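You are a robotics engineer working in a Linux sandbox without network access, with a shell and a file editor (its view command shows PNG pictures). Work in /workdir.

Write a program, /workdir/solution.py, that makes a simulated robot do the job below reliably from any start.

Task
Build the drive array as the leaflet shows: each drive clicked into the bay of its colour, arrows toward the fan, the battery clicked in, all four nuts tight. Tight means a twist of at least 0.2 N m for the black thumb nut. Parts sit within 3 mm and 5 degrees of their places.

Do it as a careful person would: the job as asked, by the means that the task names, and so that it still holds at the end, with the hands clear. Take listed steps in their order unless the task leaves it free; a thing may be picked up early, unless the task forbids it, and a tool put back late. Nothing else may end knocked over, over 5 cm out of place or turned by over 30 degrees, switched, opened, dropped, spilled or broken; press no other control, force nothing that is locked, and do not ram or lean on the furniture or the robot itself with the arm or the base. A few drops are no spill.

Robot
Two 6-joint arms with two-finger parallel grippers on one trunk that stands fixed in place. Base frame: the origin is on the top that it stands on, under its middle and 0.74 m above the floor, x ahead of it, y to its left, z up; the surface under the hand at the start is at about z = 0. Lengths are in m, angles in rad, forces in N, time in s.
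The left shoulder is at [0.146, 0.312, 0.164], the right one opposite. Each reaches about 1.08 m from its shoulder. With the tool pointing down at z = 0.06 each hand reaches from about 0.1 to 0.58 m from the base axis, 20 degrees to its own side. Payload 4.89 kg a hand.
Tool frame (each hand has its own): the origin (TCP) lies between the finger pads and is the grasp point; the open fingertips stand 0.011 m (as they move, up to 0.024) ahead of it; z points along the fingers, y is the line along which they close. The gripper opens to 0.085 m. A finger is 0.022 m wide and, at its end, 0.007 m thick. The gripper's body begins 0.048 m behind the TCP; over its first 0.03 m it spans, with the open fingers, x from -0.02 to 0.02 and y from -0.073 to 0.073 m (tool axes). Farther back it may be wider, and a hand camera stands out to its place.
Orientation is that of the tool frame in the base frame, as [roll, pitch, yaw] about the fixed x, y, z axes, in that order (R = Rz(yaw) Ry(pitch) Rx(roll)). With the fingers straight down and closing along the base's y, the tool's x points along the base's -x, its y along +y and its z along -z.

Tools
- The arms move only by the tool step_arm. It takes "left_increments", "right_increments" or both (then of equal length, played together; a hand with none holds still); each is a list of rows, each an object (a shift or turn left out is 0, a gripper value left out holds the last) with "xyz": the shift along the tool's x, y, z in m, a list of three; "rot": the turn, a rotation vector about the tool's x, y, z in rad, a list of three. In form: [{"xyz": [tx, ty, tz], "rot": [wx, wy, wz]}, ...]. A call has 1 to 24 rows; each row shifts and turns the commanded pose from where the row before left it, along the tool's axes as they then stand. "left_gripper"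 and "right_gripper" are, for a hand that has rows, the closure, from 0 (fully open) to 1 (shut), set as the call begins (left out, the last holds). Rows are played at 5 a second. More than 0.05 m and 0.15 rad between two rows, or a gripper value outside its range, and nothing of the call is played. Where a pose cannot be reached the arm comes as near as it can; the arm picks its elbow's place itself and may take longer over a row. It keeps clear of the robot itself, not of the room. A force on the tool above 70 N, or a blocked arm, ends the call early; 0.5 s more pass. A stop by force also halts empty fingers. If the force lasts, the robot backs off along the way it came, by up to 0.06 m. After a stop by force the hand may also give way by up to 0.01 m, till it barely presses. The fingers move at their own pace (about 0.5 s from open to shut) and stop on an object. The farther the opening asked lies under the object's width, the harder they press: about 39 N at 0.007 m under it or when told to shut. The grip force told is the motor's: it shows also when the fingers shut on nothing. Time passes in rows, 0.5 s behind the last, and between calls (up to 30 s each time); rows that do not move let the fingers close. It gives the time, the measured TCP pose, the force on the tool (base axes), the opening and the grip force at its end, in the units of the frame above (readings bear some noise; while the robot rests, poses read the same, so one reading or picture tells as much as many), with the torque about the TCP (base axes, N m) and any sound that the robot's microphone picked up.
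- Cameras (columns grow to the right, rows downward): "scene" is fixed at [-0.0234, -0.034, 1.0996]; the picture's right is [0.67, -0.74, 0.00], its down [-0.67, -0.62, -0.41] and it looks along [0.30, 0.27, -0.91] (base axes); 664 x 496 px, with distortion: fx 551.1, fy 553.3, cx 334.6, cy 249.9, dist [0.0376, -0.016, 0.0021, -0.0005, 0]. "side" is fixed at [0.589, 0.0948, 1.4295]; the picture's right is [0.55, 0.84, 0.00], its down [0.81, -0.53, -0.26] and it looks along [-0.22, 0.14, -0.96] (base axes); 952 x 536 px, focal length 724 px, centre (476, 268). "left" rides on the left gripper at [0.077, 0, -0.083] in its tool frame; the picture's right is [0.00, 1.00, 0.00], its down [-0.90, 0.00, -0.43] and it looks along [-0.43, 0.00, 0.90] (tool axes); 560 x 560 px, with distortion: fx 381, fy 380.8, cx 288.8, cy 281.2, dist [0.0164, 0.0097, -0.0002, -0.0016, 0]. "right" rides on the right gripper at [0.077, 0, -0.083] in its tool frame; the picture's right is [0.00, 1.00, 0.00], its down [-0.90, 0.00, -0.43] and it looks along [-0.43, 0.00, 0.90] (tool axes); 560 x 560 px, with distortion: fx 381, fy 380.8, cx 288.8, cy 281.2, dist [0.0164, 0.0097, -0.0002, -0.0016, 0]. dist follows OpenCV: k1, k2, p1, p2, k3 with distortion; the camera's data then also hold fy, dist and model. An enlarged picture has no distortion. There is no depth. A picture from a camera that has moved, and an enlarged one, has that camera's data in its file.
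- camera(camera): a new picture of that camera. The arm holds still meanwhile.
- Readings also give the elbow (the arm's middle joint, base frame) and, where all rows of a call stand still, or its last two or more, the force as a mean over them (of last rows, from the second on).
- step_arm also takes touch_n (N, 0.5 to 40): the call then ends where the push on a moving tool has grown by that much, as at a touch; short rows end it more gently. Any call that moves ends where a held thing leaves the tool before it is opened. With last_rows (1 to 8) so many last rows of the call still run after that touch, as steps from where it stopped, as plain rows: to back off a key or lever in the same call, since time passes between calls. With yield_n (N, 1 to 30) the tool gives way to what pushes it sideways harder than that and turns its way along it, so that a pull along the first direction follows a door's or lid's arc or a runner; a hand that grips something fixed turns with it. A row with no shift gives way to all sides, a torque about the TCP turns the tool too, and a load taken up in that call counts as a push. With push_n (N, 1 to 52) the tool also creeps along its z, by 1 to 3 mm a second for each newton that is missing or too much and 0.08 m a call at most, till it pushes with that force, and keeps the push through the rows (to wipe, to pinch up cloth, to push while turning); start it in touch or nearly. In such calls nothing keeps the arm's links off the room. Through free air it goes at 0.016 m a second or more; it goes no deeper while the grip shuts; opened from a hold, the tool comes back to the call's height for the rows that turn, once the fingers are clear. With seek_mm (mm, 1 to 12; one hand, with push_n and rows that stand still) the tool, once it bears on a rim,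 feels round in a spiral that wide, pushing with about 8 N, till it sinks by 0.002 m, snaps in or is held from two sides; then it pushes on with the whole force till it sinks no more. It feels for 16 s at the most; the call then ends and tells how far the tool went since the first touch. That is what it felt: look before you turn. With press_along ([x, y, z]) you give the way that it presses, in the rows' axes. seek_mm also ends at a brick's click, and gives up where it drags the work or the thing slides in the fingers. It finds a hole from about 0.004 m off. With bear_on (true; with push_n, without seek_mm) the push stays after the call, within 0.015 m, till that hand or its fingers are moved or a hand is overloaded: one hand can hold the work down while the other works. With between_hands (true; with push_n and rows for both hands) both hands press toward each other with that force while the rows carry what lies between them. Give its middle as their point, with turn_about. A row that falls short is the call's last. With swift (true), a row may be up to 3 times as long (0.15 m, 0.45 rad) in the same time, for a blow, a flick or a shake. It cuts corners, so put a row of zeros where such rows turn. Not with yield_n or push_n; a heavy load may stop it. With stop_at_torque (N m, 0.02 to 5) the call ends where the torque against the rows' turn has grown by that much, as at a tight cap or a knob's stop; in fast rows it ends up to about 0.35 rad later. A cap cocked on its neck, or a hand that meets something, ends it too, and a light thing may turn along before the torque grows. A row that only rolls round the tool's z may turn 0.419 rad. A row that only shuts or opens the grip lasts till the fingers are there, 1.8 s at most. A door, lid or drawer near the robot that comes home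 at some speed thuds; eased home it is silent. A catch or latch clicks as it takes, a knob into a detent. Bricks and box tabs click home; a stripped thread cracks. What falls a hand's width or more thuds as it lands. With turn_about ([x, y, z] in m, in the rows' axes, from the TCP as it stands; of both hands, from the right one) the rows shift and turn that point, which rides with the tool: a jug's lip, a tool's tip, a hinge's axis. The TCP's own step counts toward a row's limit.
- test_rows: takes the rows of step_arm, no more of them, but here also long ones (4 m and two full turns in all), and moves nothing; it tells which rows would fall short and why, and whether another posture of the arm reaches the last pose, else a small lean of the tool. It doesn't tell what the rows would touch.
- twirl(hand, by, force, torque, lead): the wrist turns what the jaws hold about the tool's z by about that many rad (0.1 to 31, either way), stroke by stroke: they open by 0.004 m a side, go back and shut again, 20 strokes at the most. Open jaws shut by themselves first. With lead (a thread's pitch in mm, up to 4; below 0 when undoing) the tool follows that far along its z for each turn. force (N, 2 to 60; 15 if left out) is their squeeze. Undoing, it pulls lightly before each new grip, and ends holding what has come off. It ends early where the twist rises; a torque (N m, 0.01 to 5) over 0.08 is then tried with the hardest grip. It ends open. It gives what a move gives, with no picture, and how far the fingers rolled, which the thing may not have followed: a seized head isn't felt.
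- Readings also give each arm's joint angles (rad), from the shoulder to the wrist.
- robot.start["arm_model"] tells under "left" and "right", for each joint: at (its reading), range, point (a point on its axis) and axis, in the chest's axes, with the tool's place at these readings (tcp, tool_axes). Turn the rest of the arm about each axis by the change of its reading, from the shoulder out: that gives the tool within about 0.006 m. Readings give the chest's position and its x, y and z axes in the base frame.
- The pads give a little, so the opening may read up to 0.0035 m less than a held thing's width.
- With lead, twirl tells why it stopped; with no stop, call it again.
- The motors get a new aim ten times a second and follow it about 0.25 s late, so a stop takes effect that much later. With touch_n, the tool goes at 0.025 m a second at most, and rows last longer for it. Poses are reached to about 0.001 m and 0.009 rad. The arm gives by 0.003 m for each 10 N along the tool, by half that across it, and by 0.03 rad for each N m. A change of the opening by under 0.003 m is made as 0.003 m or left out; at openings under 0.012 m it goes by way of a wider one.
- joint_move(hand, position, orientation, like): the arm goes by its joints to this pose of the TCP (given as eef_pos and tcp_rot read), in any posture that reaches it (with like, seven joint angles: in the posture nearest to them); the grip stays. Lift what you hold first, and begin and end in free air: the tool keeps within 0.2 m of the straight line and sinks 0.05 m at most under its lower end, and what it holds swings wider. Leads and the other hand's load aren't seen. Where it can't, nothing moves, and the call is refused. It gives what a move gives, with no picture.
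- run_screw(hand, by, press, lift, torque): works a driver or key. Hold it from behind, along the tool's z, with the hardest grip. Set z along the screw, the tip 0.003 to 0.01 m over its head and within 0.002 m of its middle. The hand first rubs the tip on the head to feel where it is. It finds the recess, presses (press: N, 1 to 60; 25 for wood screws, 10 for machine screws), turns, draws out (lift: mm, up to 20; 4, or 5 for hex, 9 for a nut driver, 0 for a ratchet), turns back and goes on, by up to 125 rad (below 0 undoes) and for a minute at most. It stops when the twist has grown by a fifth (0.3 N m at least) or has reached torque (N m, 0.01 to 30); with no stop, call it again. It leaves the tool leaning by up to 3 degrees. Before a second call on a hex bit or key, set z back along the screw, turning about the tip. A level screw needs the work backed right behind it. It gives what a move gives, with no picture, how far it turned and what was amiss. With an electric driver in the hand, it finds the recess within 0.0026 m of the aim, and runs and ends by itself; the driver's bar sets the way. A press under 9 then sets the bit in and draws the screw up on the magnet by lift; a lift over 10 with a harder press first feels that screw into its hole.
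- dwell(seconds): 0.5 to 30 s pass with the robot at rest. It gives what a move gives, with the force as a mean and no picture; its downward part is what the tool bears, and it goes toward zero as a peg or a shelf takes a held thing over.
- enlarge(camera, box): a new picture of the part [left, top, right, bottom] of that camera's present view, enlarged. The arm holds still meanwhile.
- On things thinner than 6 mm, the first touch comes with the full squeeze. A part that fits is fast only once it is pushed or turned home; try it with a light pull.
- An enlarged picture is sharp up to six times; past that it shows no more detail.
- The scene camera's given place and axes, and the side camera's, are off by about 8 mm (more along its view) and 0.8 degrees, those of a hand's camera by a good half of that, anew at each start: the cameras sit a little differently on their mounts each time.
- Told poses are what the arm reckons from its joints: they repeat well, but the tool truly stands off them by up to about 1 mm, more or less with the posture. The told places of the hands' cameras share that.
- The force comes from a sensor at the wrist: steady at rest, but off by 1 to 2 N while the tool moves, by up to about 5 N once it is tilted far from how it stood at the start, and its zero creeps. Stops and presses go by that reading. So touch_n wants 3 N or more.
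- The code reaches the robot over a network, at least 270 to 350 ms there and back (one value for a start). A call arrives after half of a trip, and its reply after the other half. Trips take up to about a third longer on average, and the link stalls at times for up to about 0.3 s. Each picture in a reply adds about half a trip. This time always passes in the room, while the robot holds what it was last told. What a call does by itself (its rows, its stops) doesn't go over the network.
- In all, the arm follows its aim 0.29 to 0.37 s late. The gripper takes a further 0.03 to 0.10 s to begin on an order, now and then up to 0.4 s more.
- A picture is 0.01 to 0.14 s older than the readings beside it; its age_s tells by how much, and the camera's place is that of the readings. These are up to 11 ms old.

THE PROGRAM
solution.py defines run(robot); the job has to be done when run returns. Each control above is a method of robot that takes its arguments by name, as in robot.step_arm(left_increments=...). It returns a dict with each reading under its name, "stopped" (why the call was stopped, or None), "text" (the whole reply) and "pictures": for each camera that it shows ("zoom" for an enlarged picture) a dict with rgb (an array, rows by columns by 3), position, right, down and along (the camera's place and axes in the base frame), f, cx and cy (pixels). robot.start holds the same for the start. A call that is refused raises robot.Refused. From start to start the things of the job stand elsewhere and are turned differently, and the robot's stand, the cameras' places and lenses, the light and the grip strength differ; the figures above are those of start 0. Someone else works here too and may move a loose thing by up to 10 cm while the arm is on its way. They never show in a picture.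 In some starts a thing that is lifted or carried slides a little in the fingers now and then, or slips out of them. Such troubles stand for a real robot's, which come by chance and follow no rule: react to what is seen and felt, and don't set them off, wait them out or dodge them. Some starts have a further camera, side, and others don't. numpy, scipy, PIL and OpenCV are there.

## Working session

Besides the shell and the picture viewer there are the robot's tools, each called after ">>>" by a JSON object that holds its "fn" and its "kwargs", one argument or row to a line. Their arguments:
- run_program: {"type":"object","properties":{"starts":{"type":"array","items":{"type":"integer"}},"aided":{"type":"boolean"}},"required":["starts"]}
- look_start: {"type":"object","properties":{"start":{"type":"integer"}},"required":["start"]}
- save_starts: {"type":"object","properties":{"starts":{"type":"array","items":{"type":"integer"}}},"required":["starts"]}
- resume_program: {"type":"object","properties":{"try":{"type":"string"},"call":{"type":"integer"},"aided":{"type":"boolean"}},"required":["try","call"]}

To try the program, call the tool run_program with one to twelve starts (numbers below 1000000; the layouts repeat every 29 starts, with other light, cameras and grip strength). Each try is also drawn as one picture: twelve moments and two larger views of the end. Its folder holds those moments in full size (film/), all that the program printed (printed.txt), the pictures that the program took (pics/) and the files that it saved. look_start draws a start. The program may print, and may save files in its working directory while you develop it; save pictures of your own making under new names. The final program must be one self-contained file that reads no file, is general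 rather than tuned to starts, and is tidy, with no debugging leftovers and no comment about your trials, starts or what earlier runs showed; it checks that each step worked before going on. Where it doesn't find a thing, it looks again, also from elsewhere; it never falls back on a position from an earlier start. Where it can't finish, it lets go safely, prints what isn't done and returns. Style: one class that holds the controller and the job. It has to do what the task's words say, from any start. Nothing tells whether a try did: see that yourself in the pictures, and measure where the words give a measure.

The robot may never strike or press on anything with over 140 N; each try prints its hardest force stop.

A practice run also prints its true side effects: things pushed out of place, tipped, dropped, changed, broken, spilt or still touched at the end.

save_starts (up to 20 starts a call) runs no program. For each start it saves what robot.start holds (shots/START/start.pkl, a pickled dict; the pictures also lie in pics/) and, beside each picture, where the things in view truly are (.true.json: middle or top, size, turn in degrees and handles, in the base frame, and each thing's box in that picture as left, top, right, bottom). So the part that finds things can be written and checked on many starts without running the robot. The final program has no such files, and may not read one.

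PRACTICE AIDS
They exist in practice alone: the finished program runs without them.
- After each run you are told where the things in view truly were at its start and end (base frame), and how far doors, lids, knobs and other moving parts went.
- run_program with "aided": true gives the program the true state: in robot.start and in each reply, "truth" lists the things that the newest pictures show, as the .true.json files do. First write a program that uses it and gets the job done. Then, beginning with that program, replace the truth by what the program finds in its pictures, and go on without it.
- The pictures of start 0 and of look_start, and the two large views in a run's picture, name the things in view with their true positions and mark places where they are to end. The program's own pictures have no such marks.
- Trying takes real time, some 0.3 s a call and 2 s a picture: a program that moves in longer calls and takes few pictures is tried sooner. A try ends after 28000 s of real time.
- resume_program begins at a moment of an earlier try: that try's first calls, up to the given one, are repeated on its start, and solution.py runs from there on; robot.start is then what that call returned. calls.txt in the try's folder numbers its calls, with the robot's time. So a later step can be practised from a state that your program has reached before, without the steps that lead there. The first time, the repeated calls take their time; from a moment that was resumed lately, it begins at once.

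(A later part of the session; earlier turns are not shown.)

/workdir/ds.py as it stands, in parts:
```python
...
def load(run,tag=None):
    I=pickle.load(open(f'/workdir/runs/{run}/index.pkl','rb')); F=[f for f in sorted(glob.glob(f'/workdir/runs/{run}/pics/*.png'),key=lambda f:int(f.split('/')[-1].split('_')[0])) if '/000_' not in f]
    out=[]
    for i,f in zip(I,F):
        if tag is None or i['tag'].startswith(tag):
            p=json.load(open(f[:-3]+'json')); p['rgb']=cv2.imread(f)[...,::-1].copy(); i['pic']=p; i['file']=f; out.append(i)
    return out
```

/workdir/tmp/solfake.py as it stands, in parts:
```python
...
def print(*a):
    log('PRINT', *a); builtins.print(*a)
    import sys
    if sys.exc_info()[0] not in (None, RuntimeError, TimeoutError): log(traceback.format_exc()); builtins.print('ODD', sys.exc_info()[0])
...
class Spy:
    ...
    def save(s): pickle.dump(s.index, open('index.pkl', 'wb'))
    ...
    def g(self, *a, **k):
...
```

View /workdir/runs/029_start252/film.png

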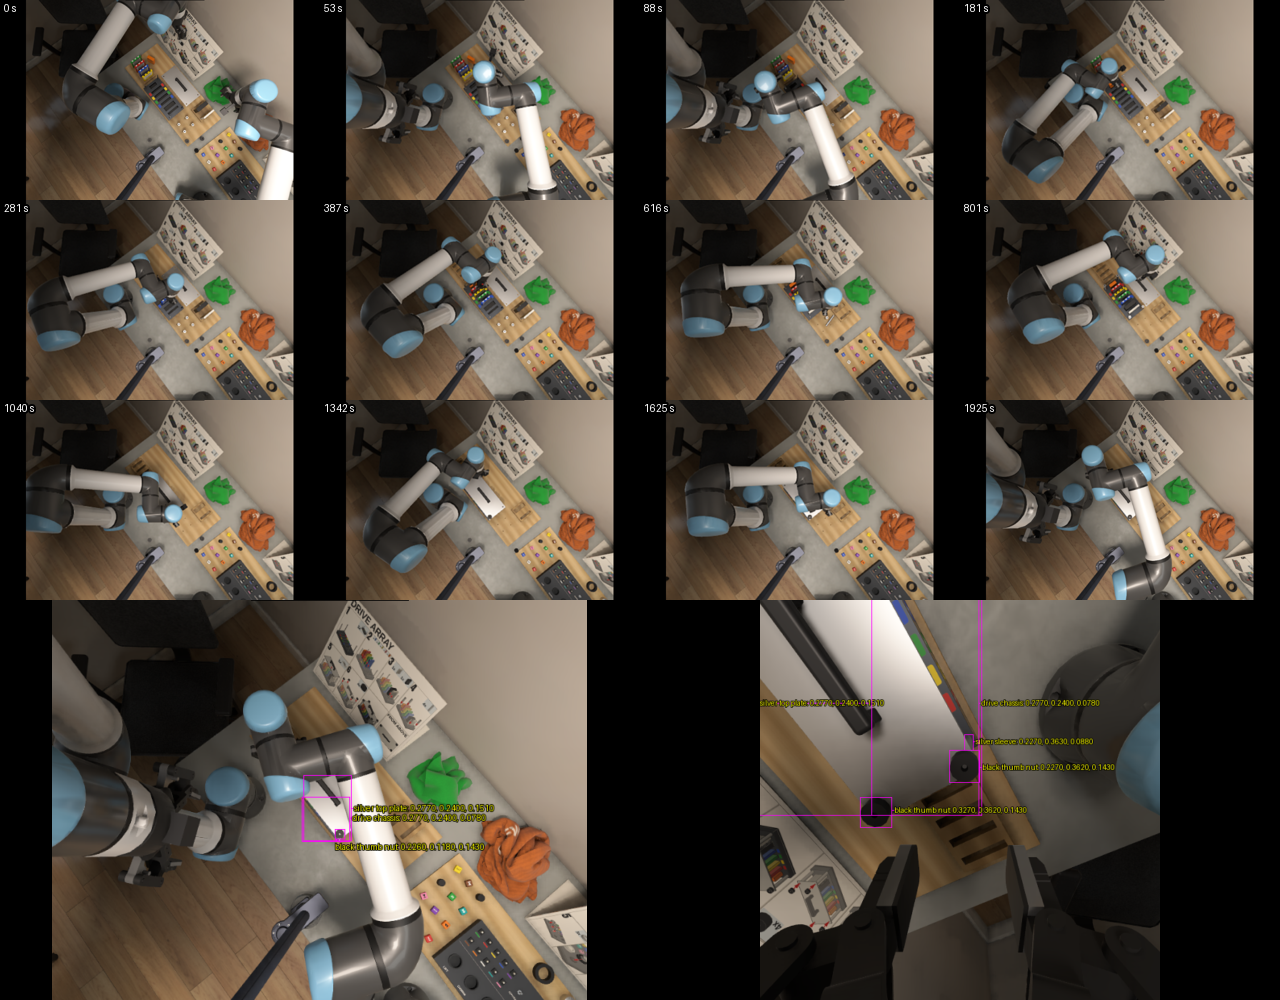

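```bash
cd /workdir && cat > tmp/lst.py <<'E'
import sys,glob,json,os
for s in sys.argv[1:]:
    print('==',s)
    out=[]
    for f in sorted(glob.glob(f'runs/029_start{s}/pics/*.json')):
        try: d=json.load(open(f))
        except Exception as e: continue
        p=d.get('position'); a=d.get('along')
        if p is None: continue
        out.append('%s (%.2f,%.2f,%.3f) az%.2f'%(os.path.basename(f)[:-5],*p,a[2]))
    print('\n'.join(out[-62:]))
E
python3 tmp/lst.py 252
```

```text
== 252
411_zoom (0.24,-0.04,0.296) az-0.88
417_zoom (0.44,0.05,0.121) az-0.57
424_zoom (0.15,0.02,0.202) az-0.82
432_zoom (0.25,0.10,0.326) az-0.88
435_zoom (0.12,0.18,0.327) az-0.88
438_zoom (0.05,0.05,0.327) az-0.88
443_zoom (0.15,-0.01,0.208) az-0.83
453_zoom (0.32,0.36,0.343) az-0.83
460_zoom (0.32,0.36,0.263) az-0.83
466_zoom (0.28,0.32,0.407) az-0.90
470_zoom (0.43,0.32,0.326) az-0.90
478_zoom (0.28,0.32,0.292) az-0.90
484_zoom (0.28,0.32,0.292) az-0.90
498_zoom (0.35,0.33,0.441) az-0.88
501_zoom (0.19,0.31,0.442) az-0.88
504_zoom (0.21,0.15,0.441) az-0.88
507_zoom (0.16,-0.09,0.203) az-0.88
510_zoom (0.20,-0.00,0.203) az-0.88
513_zoom (0.29,-0.05,0.203) az-0.88
519_zoom (0.19,0.00,0.166) az-0.90
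528_zoom (0.18,0.17,0.294) az-0.90
531_zoom (0.17,0.17,0.249) az-0.89
535_zoom (0.30,0.11,0.270) az-0.91
540_zoom (0.30,0.11,0.267) az-0.90
544_zoom (0.17,0.17,0.265) az-0.90
549_zoom (0.37,-0.09,0.196) az-0.88
552_zoom (0.28,-0.06,0.197) az-0.88
555_zoom (0.25,-0.15,0.196) az-0.88
560_zoom (0.32,-0.06,0.181) az-0.98
568_zoom (0.15,0.13,0.168) az-0.98
576_zoom (0.22,0.10,0.196) az-0.88
579_zoom (0.13,0.15,0.196) az-0.88
582_zoom (0.08,0.06,0.196) az-0.88
587_zoom (0.08,0.12,0.158) az-0.90
594_zoom (0.27,0.31,0.294) az-0.90
597_zoom (0.28,0.31,0.254) az-0.90
602_zoom (0.38,0.41,0.269) az-0.91
609_zoom (0.39,0.41,0.266) az-0.90
615_zoom (0.25,0.36,0.265) az-0.90
620_zoom (0.11,0.08,0.196) az-0.88
623_zoom (0.04,0.16,0.195) az-0.88
626_zoom (-0.03,0.09,0.196) az-0.88
632_zoom (0.03,0.17,0.157) az-0.90
641_zoom (0.27,0.17,0.293) az-0.90
645_zoom (0.27,0.17,0.253) az-0.90
650_zoom (0.40,0.12,0.266) az-0.91
656_zoom (0.40,0.11,0.267) az-0.91
663_zoom (0.25,0.14,0.268) az-0.91
667_zoom (0.17,-0.17,0.196) az-0.88
670_zoom (0.21,-0.08,0.196) az-0.88
673_zoom (0.30,-0.13,0.196) az-0.88
678_zoom (0.24,-0.08,0.171) az-0.92
687_zoom (0.15,0.06,0.174) az-0.94
694_zoom (0.22,0.10,0.197) az-0.88
697_zoom (0.13,0.15,0.197) az-0.88
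700_zoom (0.08,0.06,0.197) az-0.88
708_zoom (0.09,0.03,0.160) az-0.91
717_zoom (0.17,0.31,0.296) az-0.90
722_zoom (0.17,0.31,0.251) az-0.91
726_zoom (0.22,0.44,0.268) az-0.90
730_zoom (0.22,0.44,0.267) az-0.90
737_zoom (0.19,0.30,0.267) az-0.90
```

```bash
cd /workdir && cat > tmp/cs.py <<'E'
import sys,glob,json,os
from PIL import Image, ImageDraw
import numpy as np
rows=[]
for s in ['240','252','1019','290009']:
    L=[]
    for f in sorted(glob.glob(f'runs/029_start{s}/pics/*.json')):
        if 'true' in f: continue
        d=json.load(open(f))
        p=d.get('position'); a=d.get('along')
        if p is None: continue
        L.append((int(os.path.basename(f).split('_')[0]),f[:-5]+'.png',p,a))
    nut=[l for l in L if 0.2635<l[2][2]<0.272 and l[3][2]<-0.89]
    groups=[]
    for l in nut:
        if groups and l[0]-groups[-1][-1][0]<=14: groups[-1].append(l)
        else: groups.append([l])
    last=[g[-1] for g in groups][-4:]
    print(s,[[l[0] for l in g] for g in groups])
    first=groups[-4][0][0]
    print([ (l[0],round(l[2][0],2),round(l[2][1],2),round(l[2][2],3),round(l[3][2],2)) for l in L if l[0]<first][-22:])
    rows.append((s,last))
W=320
im=Image.new('RGB',(W*4,W*len(rows)))
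for r,(s,ls) in enumerate(rows):
    for c,l in enumerate(ls):
        t=Image.open(l[1]).convert('RGB'); t.thumbnail((W,W))
        t=Image.fromarray((255*(np.asarray(t)/255.)**0.6).astype('uint8'))
        ImageDraw.Draw(t).text((3,3),f'{s}:{l[0]} ({l[2][0]:.2f},{l[2][1]:.2f})',fill=(255,255,0))
        im.paste(t,(c*W,r*W))
im.save('v/ps2.png')
E
python3 tmp/cs.py
```

```text
240 [[173], [195], [217], [270], [452, 457, 463], [496, 503, 507], [544, 550], [586, 590, 596]]
[(308, 0.23, -0.17, 0.231, -0.9), (318, 0.28, 0.13, 0.356, -0.9), (330, 0.28, 0.13, 0.276, -0.9), (335, 0.14, -0.16, 0.232, -0.9), (344, 0.12, -0.09, 0.357, -0.9), (351, 0.12, -0.09, 0.358, -0.9), (363, 0.12, -0.09, 0.278, -0.91), (368, 0.24, -0.23, 0.23, -0.9), (376, 0.28, -0.11, 0.357, -0.9), (385, 0.28, -0.11, 0.277, -0.9), (390, 0.23, 0.01, 0.408, -0.9), (393, 0.38, 0.01, 0.327, -0.9), (401, 0.23, 0.01, 0.293, -0.9), (415, 0.33, 0.06, 0.442, -0.88), (418, 0.19, -0.02, 0.442, -0.88), (421, 0.12, 0.13, 0.441, -0.88), (424, 0.05, -0.06, 0.194, -0.87), (427, 0.1, -0.14, 0.195, -0.88), (430, 0.18, -0.08, 0.195, -0.88), (435, 0.11, -0.15, 0.159, -0.9), (443, 0.17, 0.14, 0.294, -0.9), (447, 0.18, 0.14, 0.256, -0.9)]
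252 [[165], [208], [228], [297], [535, 540, 544], [602, 609, 615], [650, 656, 663], [726, 730, 737]]
[(411, 0.24, -0.04, 0.296, -0.88), (417, 0.44, 0.05, 0.121, -0.57), (424, 0.15, 0.02, 0.202, -0.82), (432, 0.25, 0.1, 0.326, -0.88), (435, 0.12, 0.18, 0.327, -0.88), (438, 0.05, 0.05, 0.327, -0.88), (443, 0.15, -0.01, 0.208, -0.83), (453, 0.32, 0.36, 0.343, -0.83), (460, 0.32, 0.36, 0.263, -0.83), (466, 0.28, 0.32, 0.407, -0.9), (470, 0.43, 0.32, 0.326, -0.9), (478, 0.28, 0.32, 0.292, -0.9), (484, 0.28, 0.32, 0.292, -0.9), (498, 0.35, 0.33, 0.441, -0.88), (501, 0.19, 0.31, 0.442, -0.88), (504, 0.21, 0.15, 0.441, -0.88), (507, 0.16, -0.09, 0.203, -0.88), (510, 0.2, -0.0, 0.203, -0.88), (513, 0.29, -0.05, 0.203, -0.88), (519, 0.19, 0.0, 0.166, -0.9), (528, 0.18, 0.17, 0.294, -0.9), (531, 0.17, 0.17, 0.249, -0.89)]
1019 [[202], [226], [252], [337], [513, 518, 524], [558, 565, 571], [627, 634, 638], [686, 691]]
[(375, 0.28, 0.14, 0.357, -0.9), (382, 0.28, 0.14, 0.357, -0.9), (394, 0.28, 0.14, 0.277, -0.9), (399, 0.19, -0.19, 0.229, -0.9), (408, 0.12, -0.09, 0.357, -0.9), (419, 0.12, -0.09, 0.276, -0.89), (425, 0.23, -0.17, 0.231, -0.9), (432, 0.28, -0.11, 0.357, -0.9), (438, 0.28, -0.1, 0.357, -0.91), (450, 0.28, -0.11, 0.279, -0.9), (455, 0.23, 0.02, 0.409, -0.9), (458, 0.38, 0.01, 0.329, -0.9), (465, 0.23, 0.01, 0.295, -0.9), (477, 0.34, 0.06, 0.442, -0.88), (480, 0.19, -0.01, 0.443, -0.88), (483, 0.12, 0.13, 0.443, -0.88), (486, 0.25, -0.15, 0.205, -0.88), (489, 0.25, -0.25, 0.205, -0.88), (492, 0.34, -0.26, 0.205, -0.88), (498, 0.22, -0.24, 0.17, -0.9), (505, 0.22, -0.08, 0.295, -0.9), (508, 0.22, -0.08, 0.256, -0.9)]
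290009 [[173], [215], [254], [299], [521, 526, 532], [564, 569, 573], [606, 610, 617], [683, 689, 696]]
[(410, 0.28, -0.11, 0.28, -0.92), (415, 0.23, 0.01, 0.407, -0.91), (418, 0.38, 0.01, 0.327, -0.91), (427, 0.47, 0.04, 0.293, -0.88), (430, 0.32, 0.0, 0.294, -0.88), (433, 0.29, 0.15, 0.293, -0.88), (436, 0.26, 0.17, 0.376, -0.88), (439, 0.31, -0.03, 0.377, -0.88), (443, 0.5, 0.02, 0.376, -0.88), (448, 0.23, 0.01, 0.41, -0.91), (451, 0.37, -0.02, 0.328, -0.91), (460, 0.23, 0.01, 0.294, -0.9), (466, 0.23, 0.01, 0.294, -0.91), (481, 0.34, 0.06, 0.442, -0.88), (484, 0.19, -0.02, 0.441, -0.88), (487, 0.12, 0.13, 0.441, -0.88), (491, 0.23, -0.18, 0.203, -0.88), (494, 0.22, -0.28, 0.203, -0.88), (497, 0.32, -0.29, 0.203, -0.88), (502, 0.2, -0.25, 0.167, -0.9), (511, 0.22, -0.09, 0.294, -0.9), (517, 0.22, -0.09, 0.251, -0.9)]
```

View /workdir/v/ps2.png

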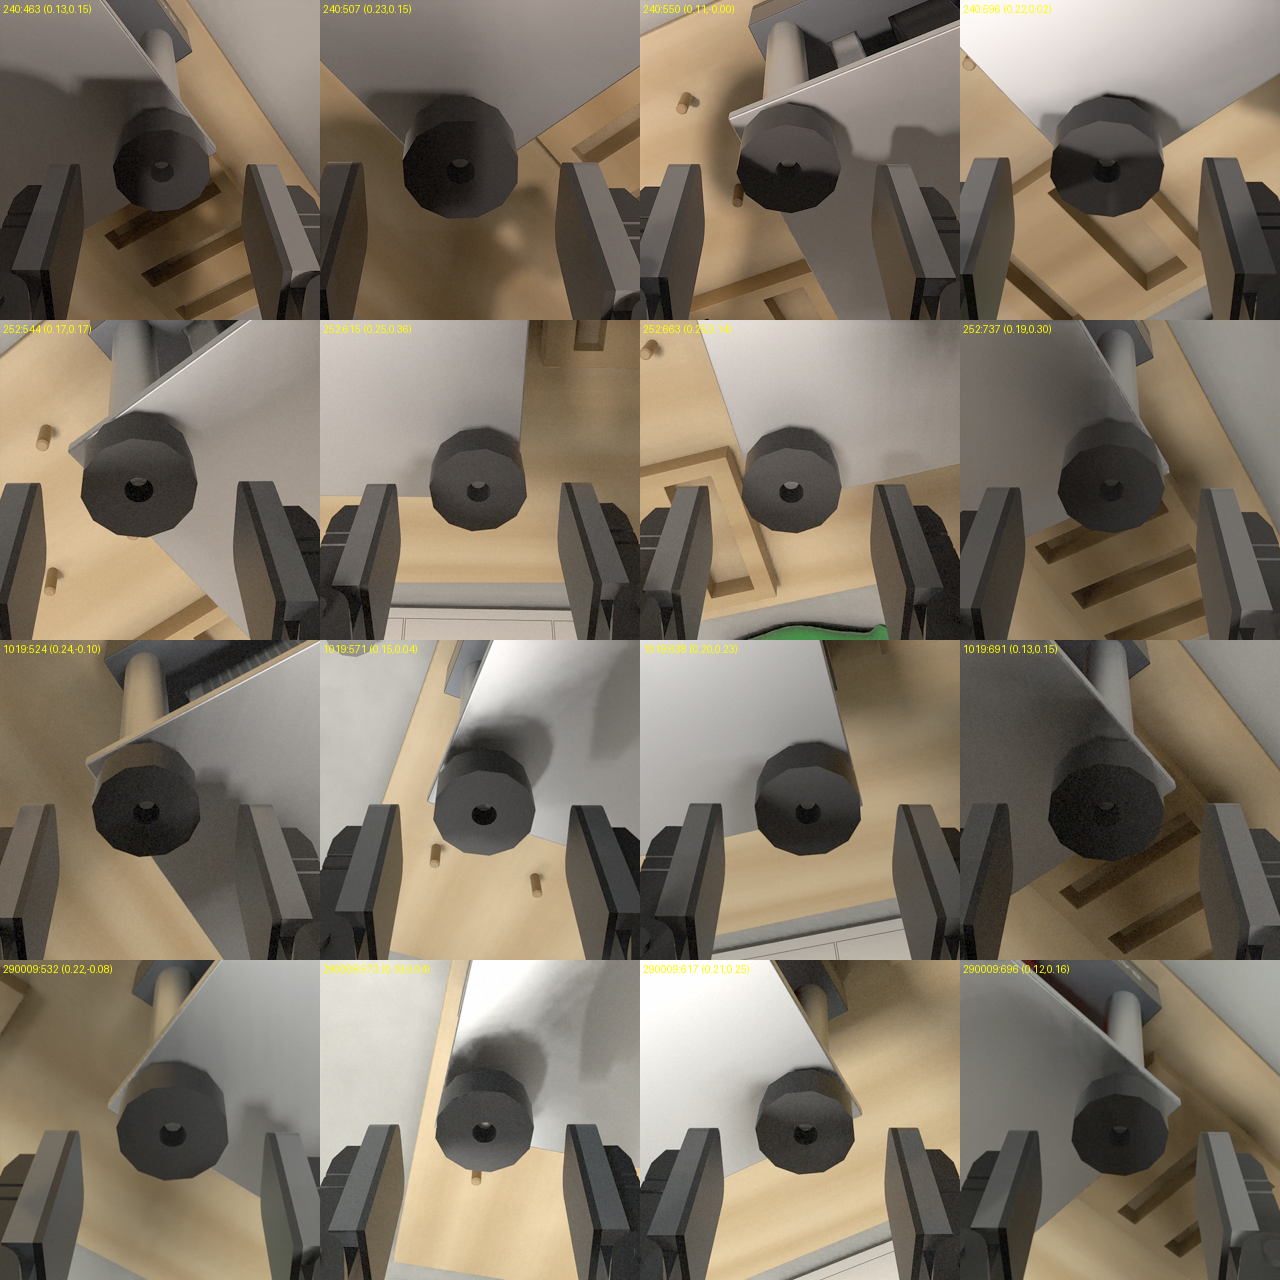

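```bash
cd /workdir && python3 - <<'E'
from PIL import Image, ImageDraw
import numpy as np
P=[('240',390),('252',466),('1019',455),('290009',448)]
W=640
im=Image.new('RGB',(2*W,2*W))
for i,(s,n) in enumerate(P):
    t=Image.open(f'runs/029_start{s}/pics/{n}_zoom.png').convert('RGB'); t.thumbnail((W,W))
    t=Image.fromarray((255*(np.asarray(t)/255.)**0.6).astype('uint8'))
    ImageDraw.Draw(t).text((3,3),f'{s}:{n}',fill=(255,255,0))
    im.paste(t,(i%2*W,i//2*W))
im.save('v/ps3.png')
E
```

```text
(no output)
```

View /workdir/v/ps3.png

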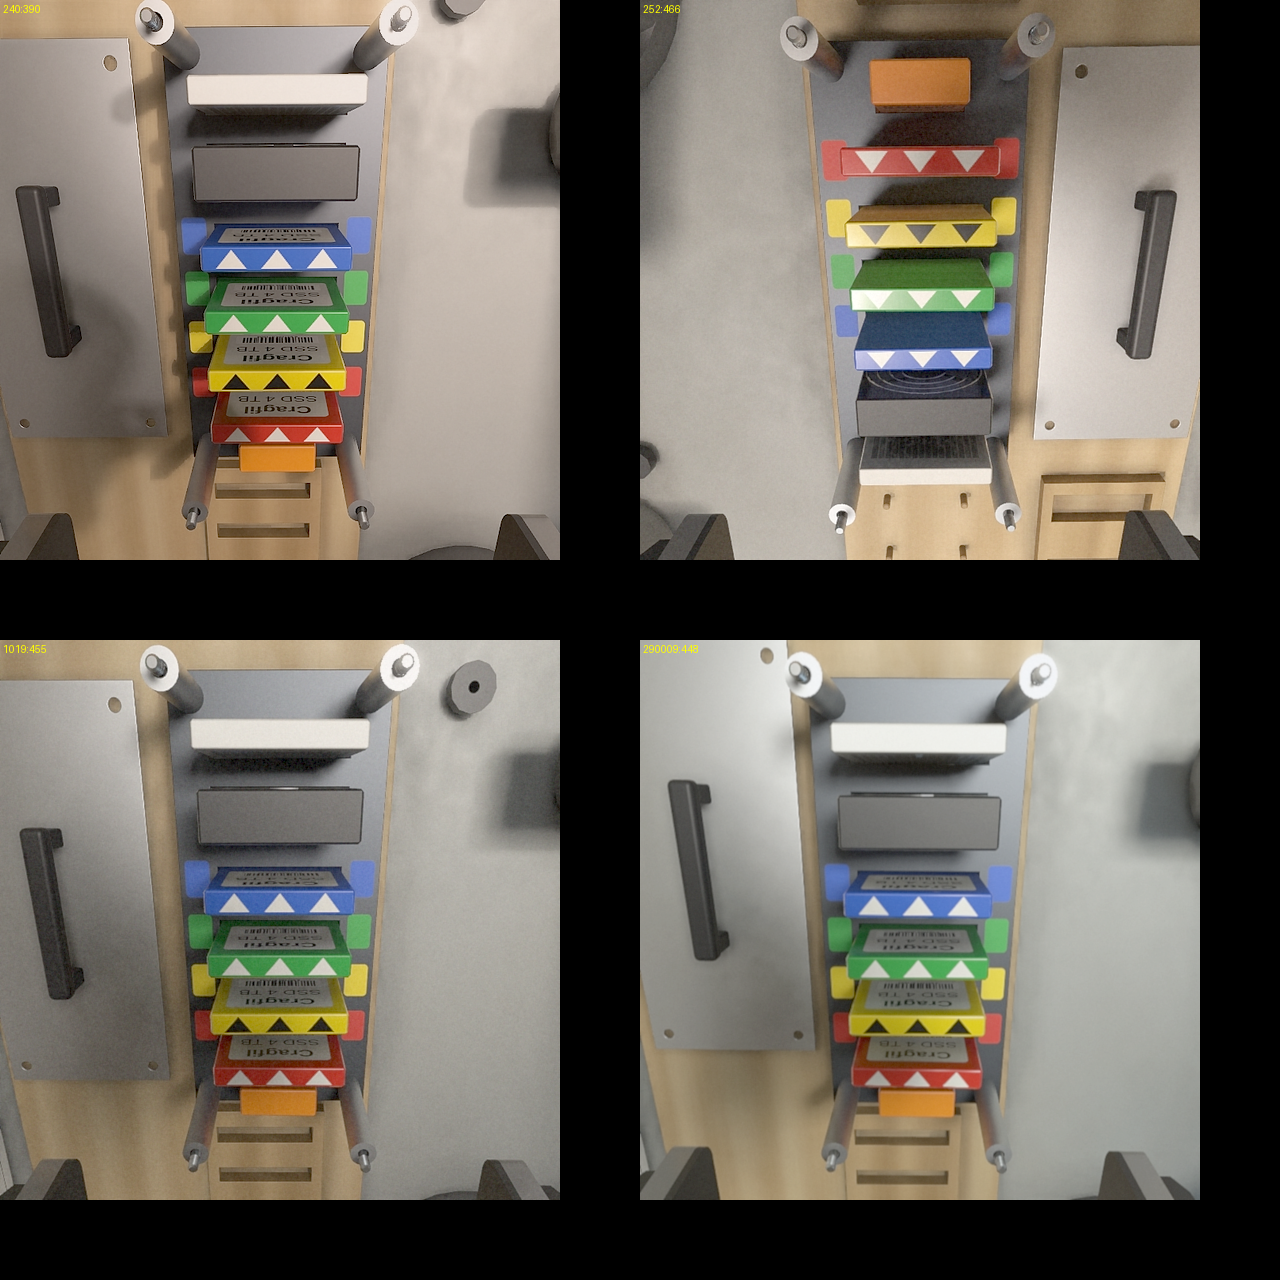

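```bash
cd /workdir && for d in runs/028_start* runs/029_start*; do echo "$(basename $d): $(cmp -s $d/solution.py solution.py && echo same) | $(tr '\n' '|' < $d/printed.txt)"; done; python3 -c "import ast;ast.parse(open('solution.py').read());print('parses')"; grep -n "open(\|pickle\|truth" solution.py | head
```

```text
028_start235: same | nut: it is not where it was|The drive array is built.|
028_start236: same | fan: it slipped out of the fingers|The drive array is built.|
028_start238: same | blue: it slipped out of the fingers|nut: it is not where it was|The drive array is built.|
028_start249: same | nut: it is not where it was|The drive array is built.|
028_start250: same | red: it slipped out of the fingers|nut: it is not where it was|The drive array is built.|
028_start251: same | The drive array is built.|
028_start253: same | The drive array is built.|
028_start254: same | nut: it slipped out of the fingers|The drive array is built.|
028_start255: same | The drive array is built.|
028_start256: same | The drive array is built.|
028_start258: same | green: it slipped out of the fingers|The drive array is built.|
028_start259: same | The drive array is built.|
029_start1019: same | The drive array is built.|
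029_start237: same | The drive array is built.|
029_start240: same | The drive array is built.|
029_start252: same | sleeve: it slipped out of the fingers|The drive array is built.|
029_start257: same | The drive array is built.|
029_start260: same | The drive array is built.|
029_start290009: same | plate: the fingers met something on their way down|The drive array is built.|
029_start29021: same | nut: the fingers did not get hold of it|The drive array is built.|
029_start580022: same | The drive array is built.|
029_start5831: same | The drive array is built.|
029_start870013: same | The drive array is built.|
029_start87026: same | The drive array is built.|
parses
```

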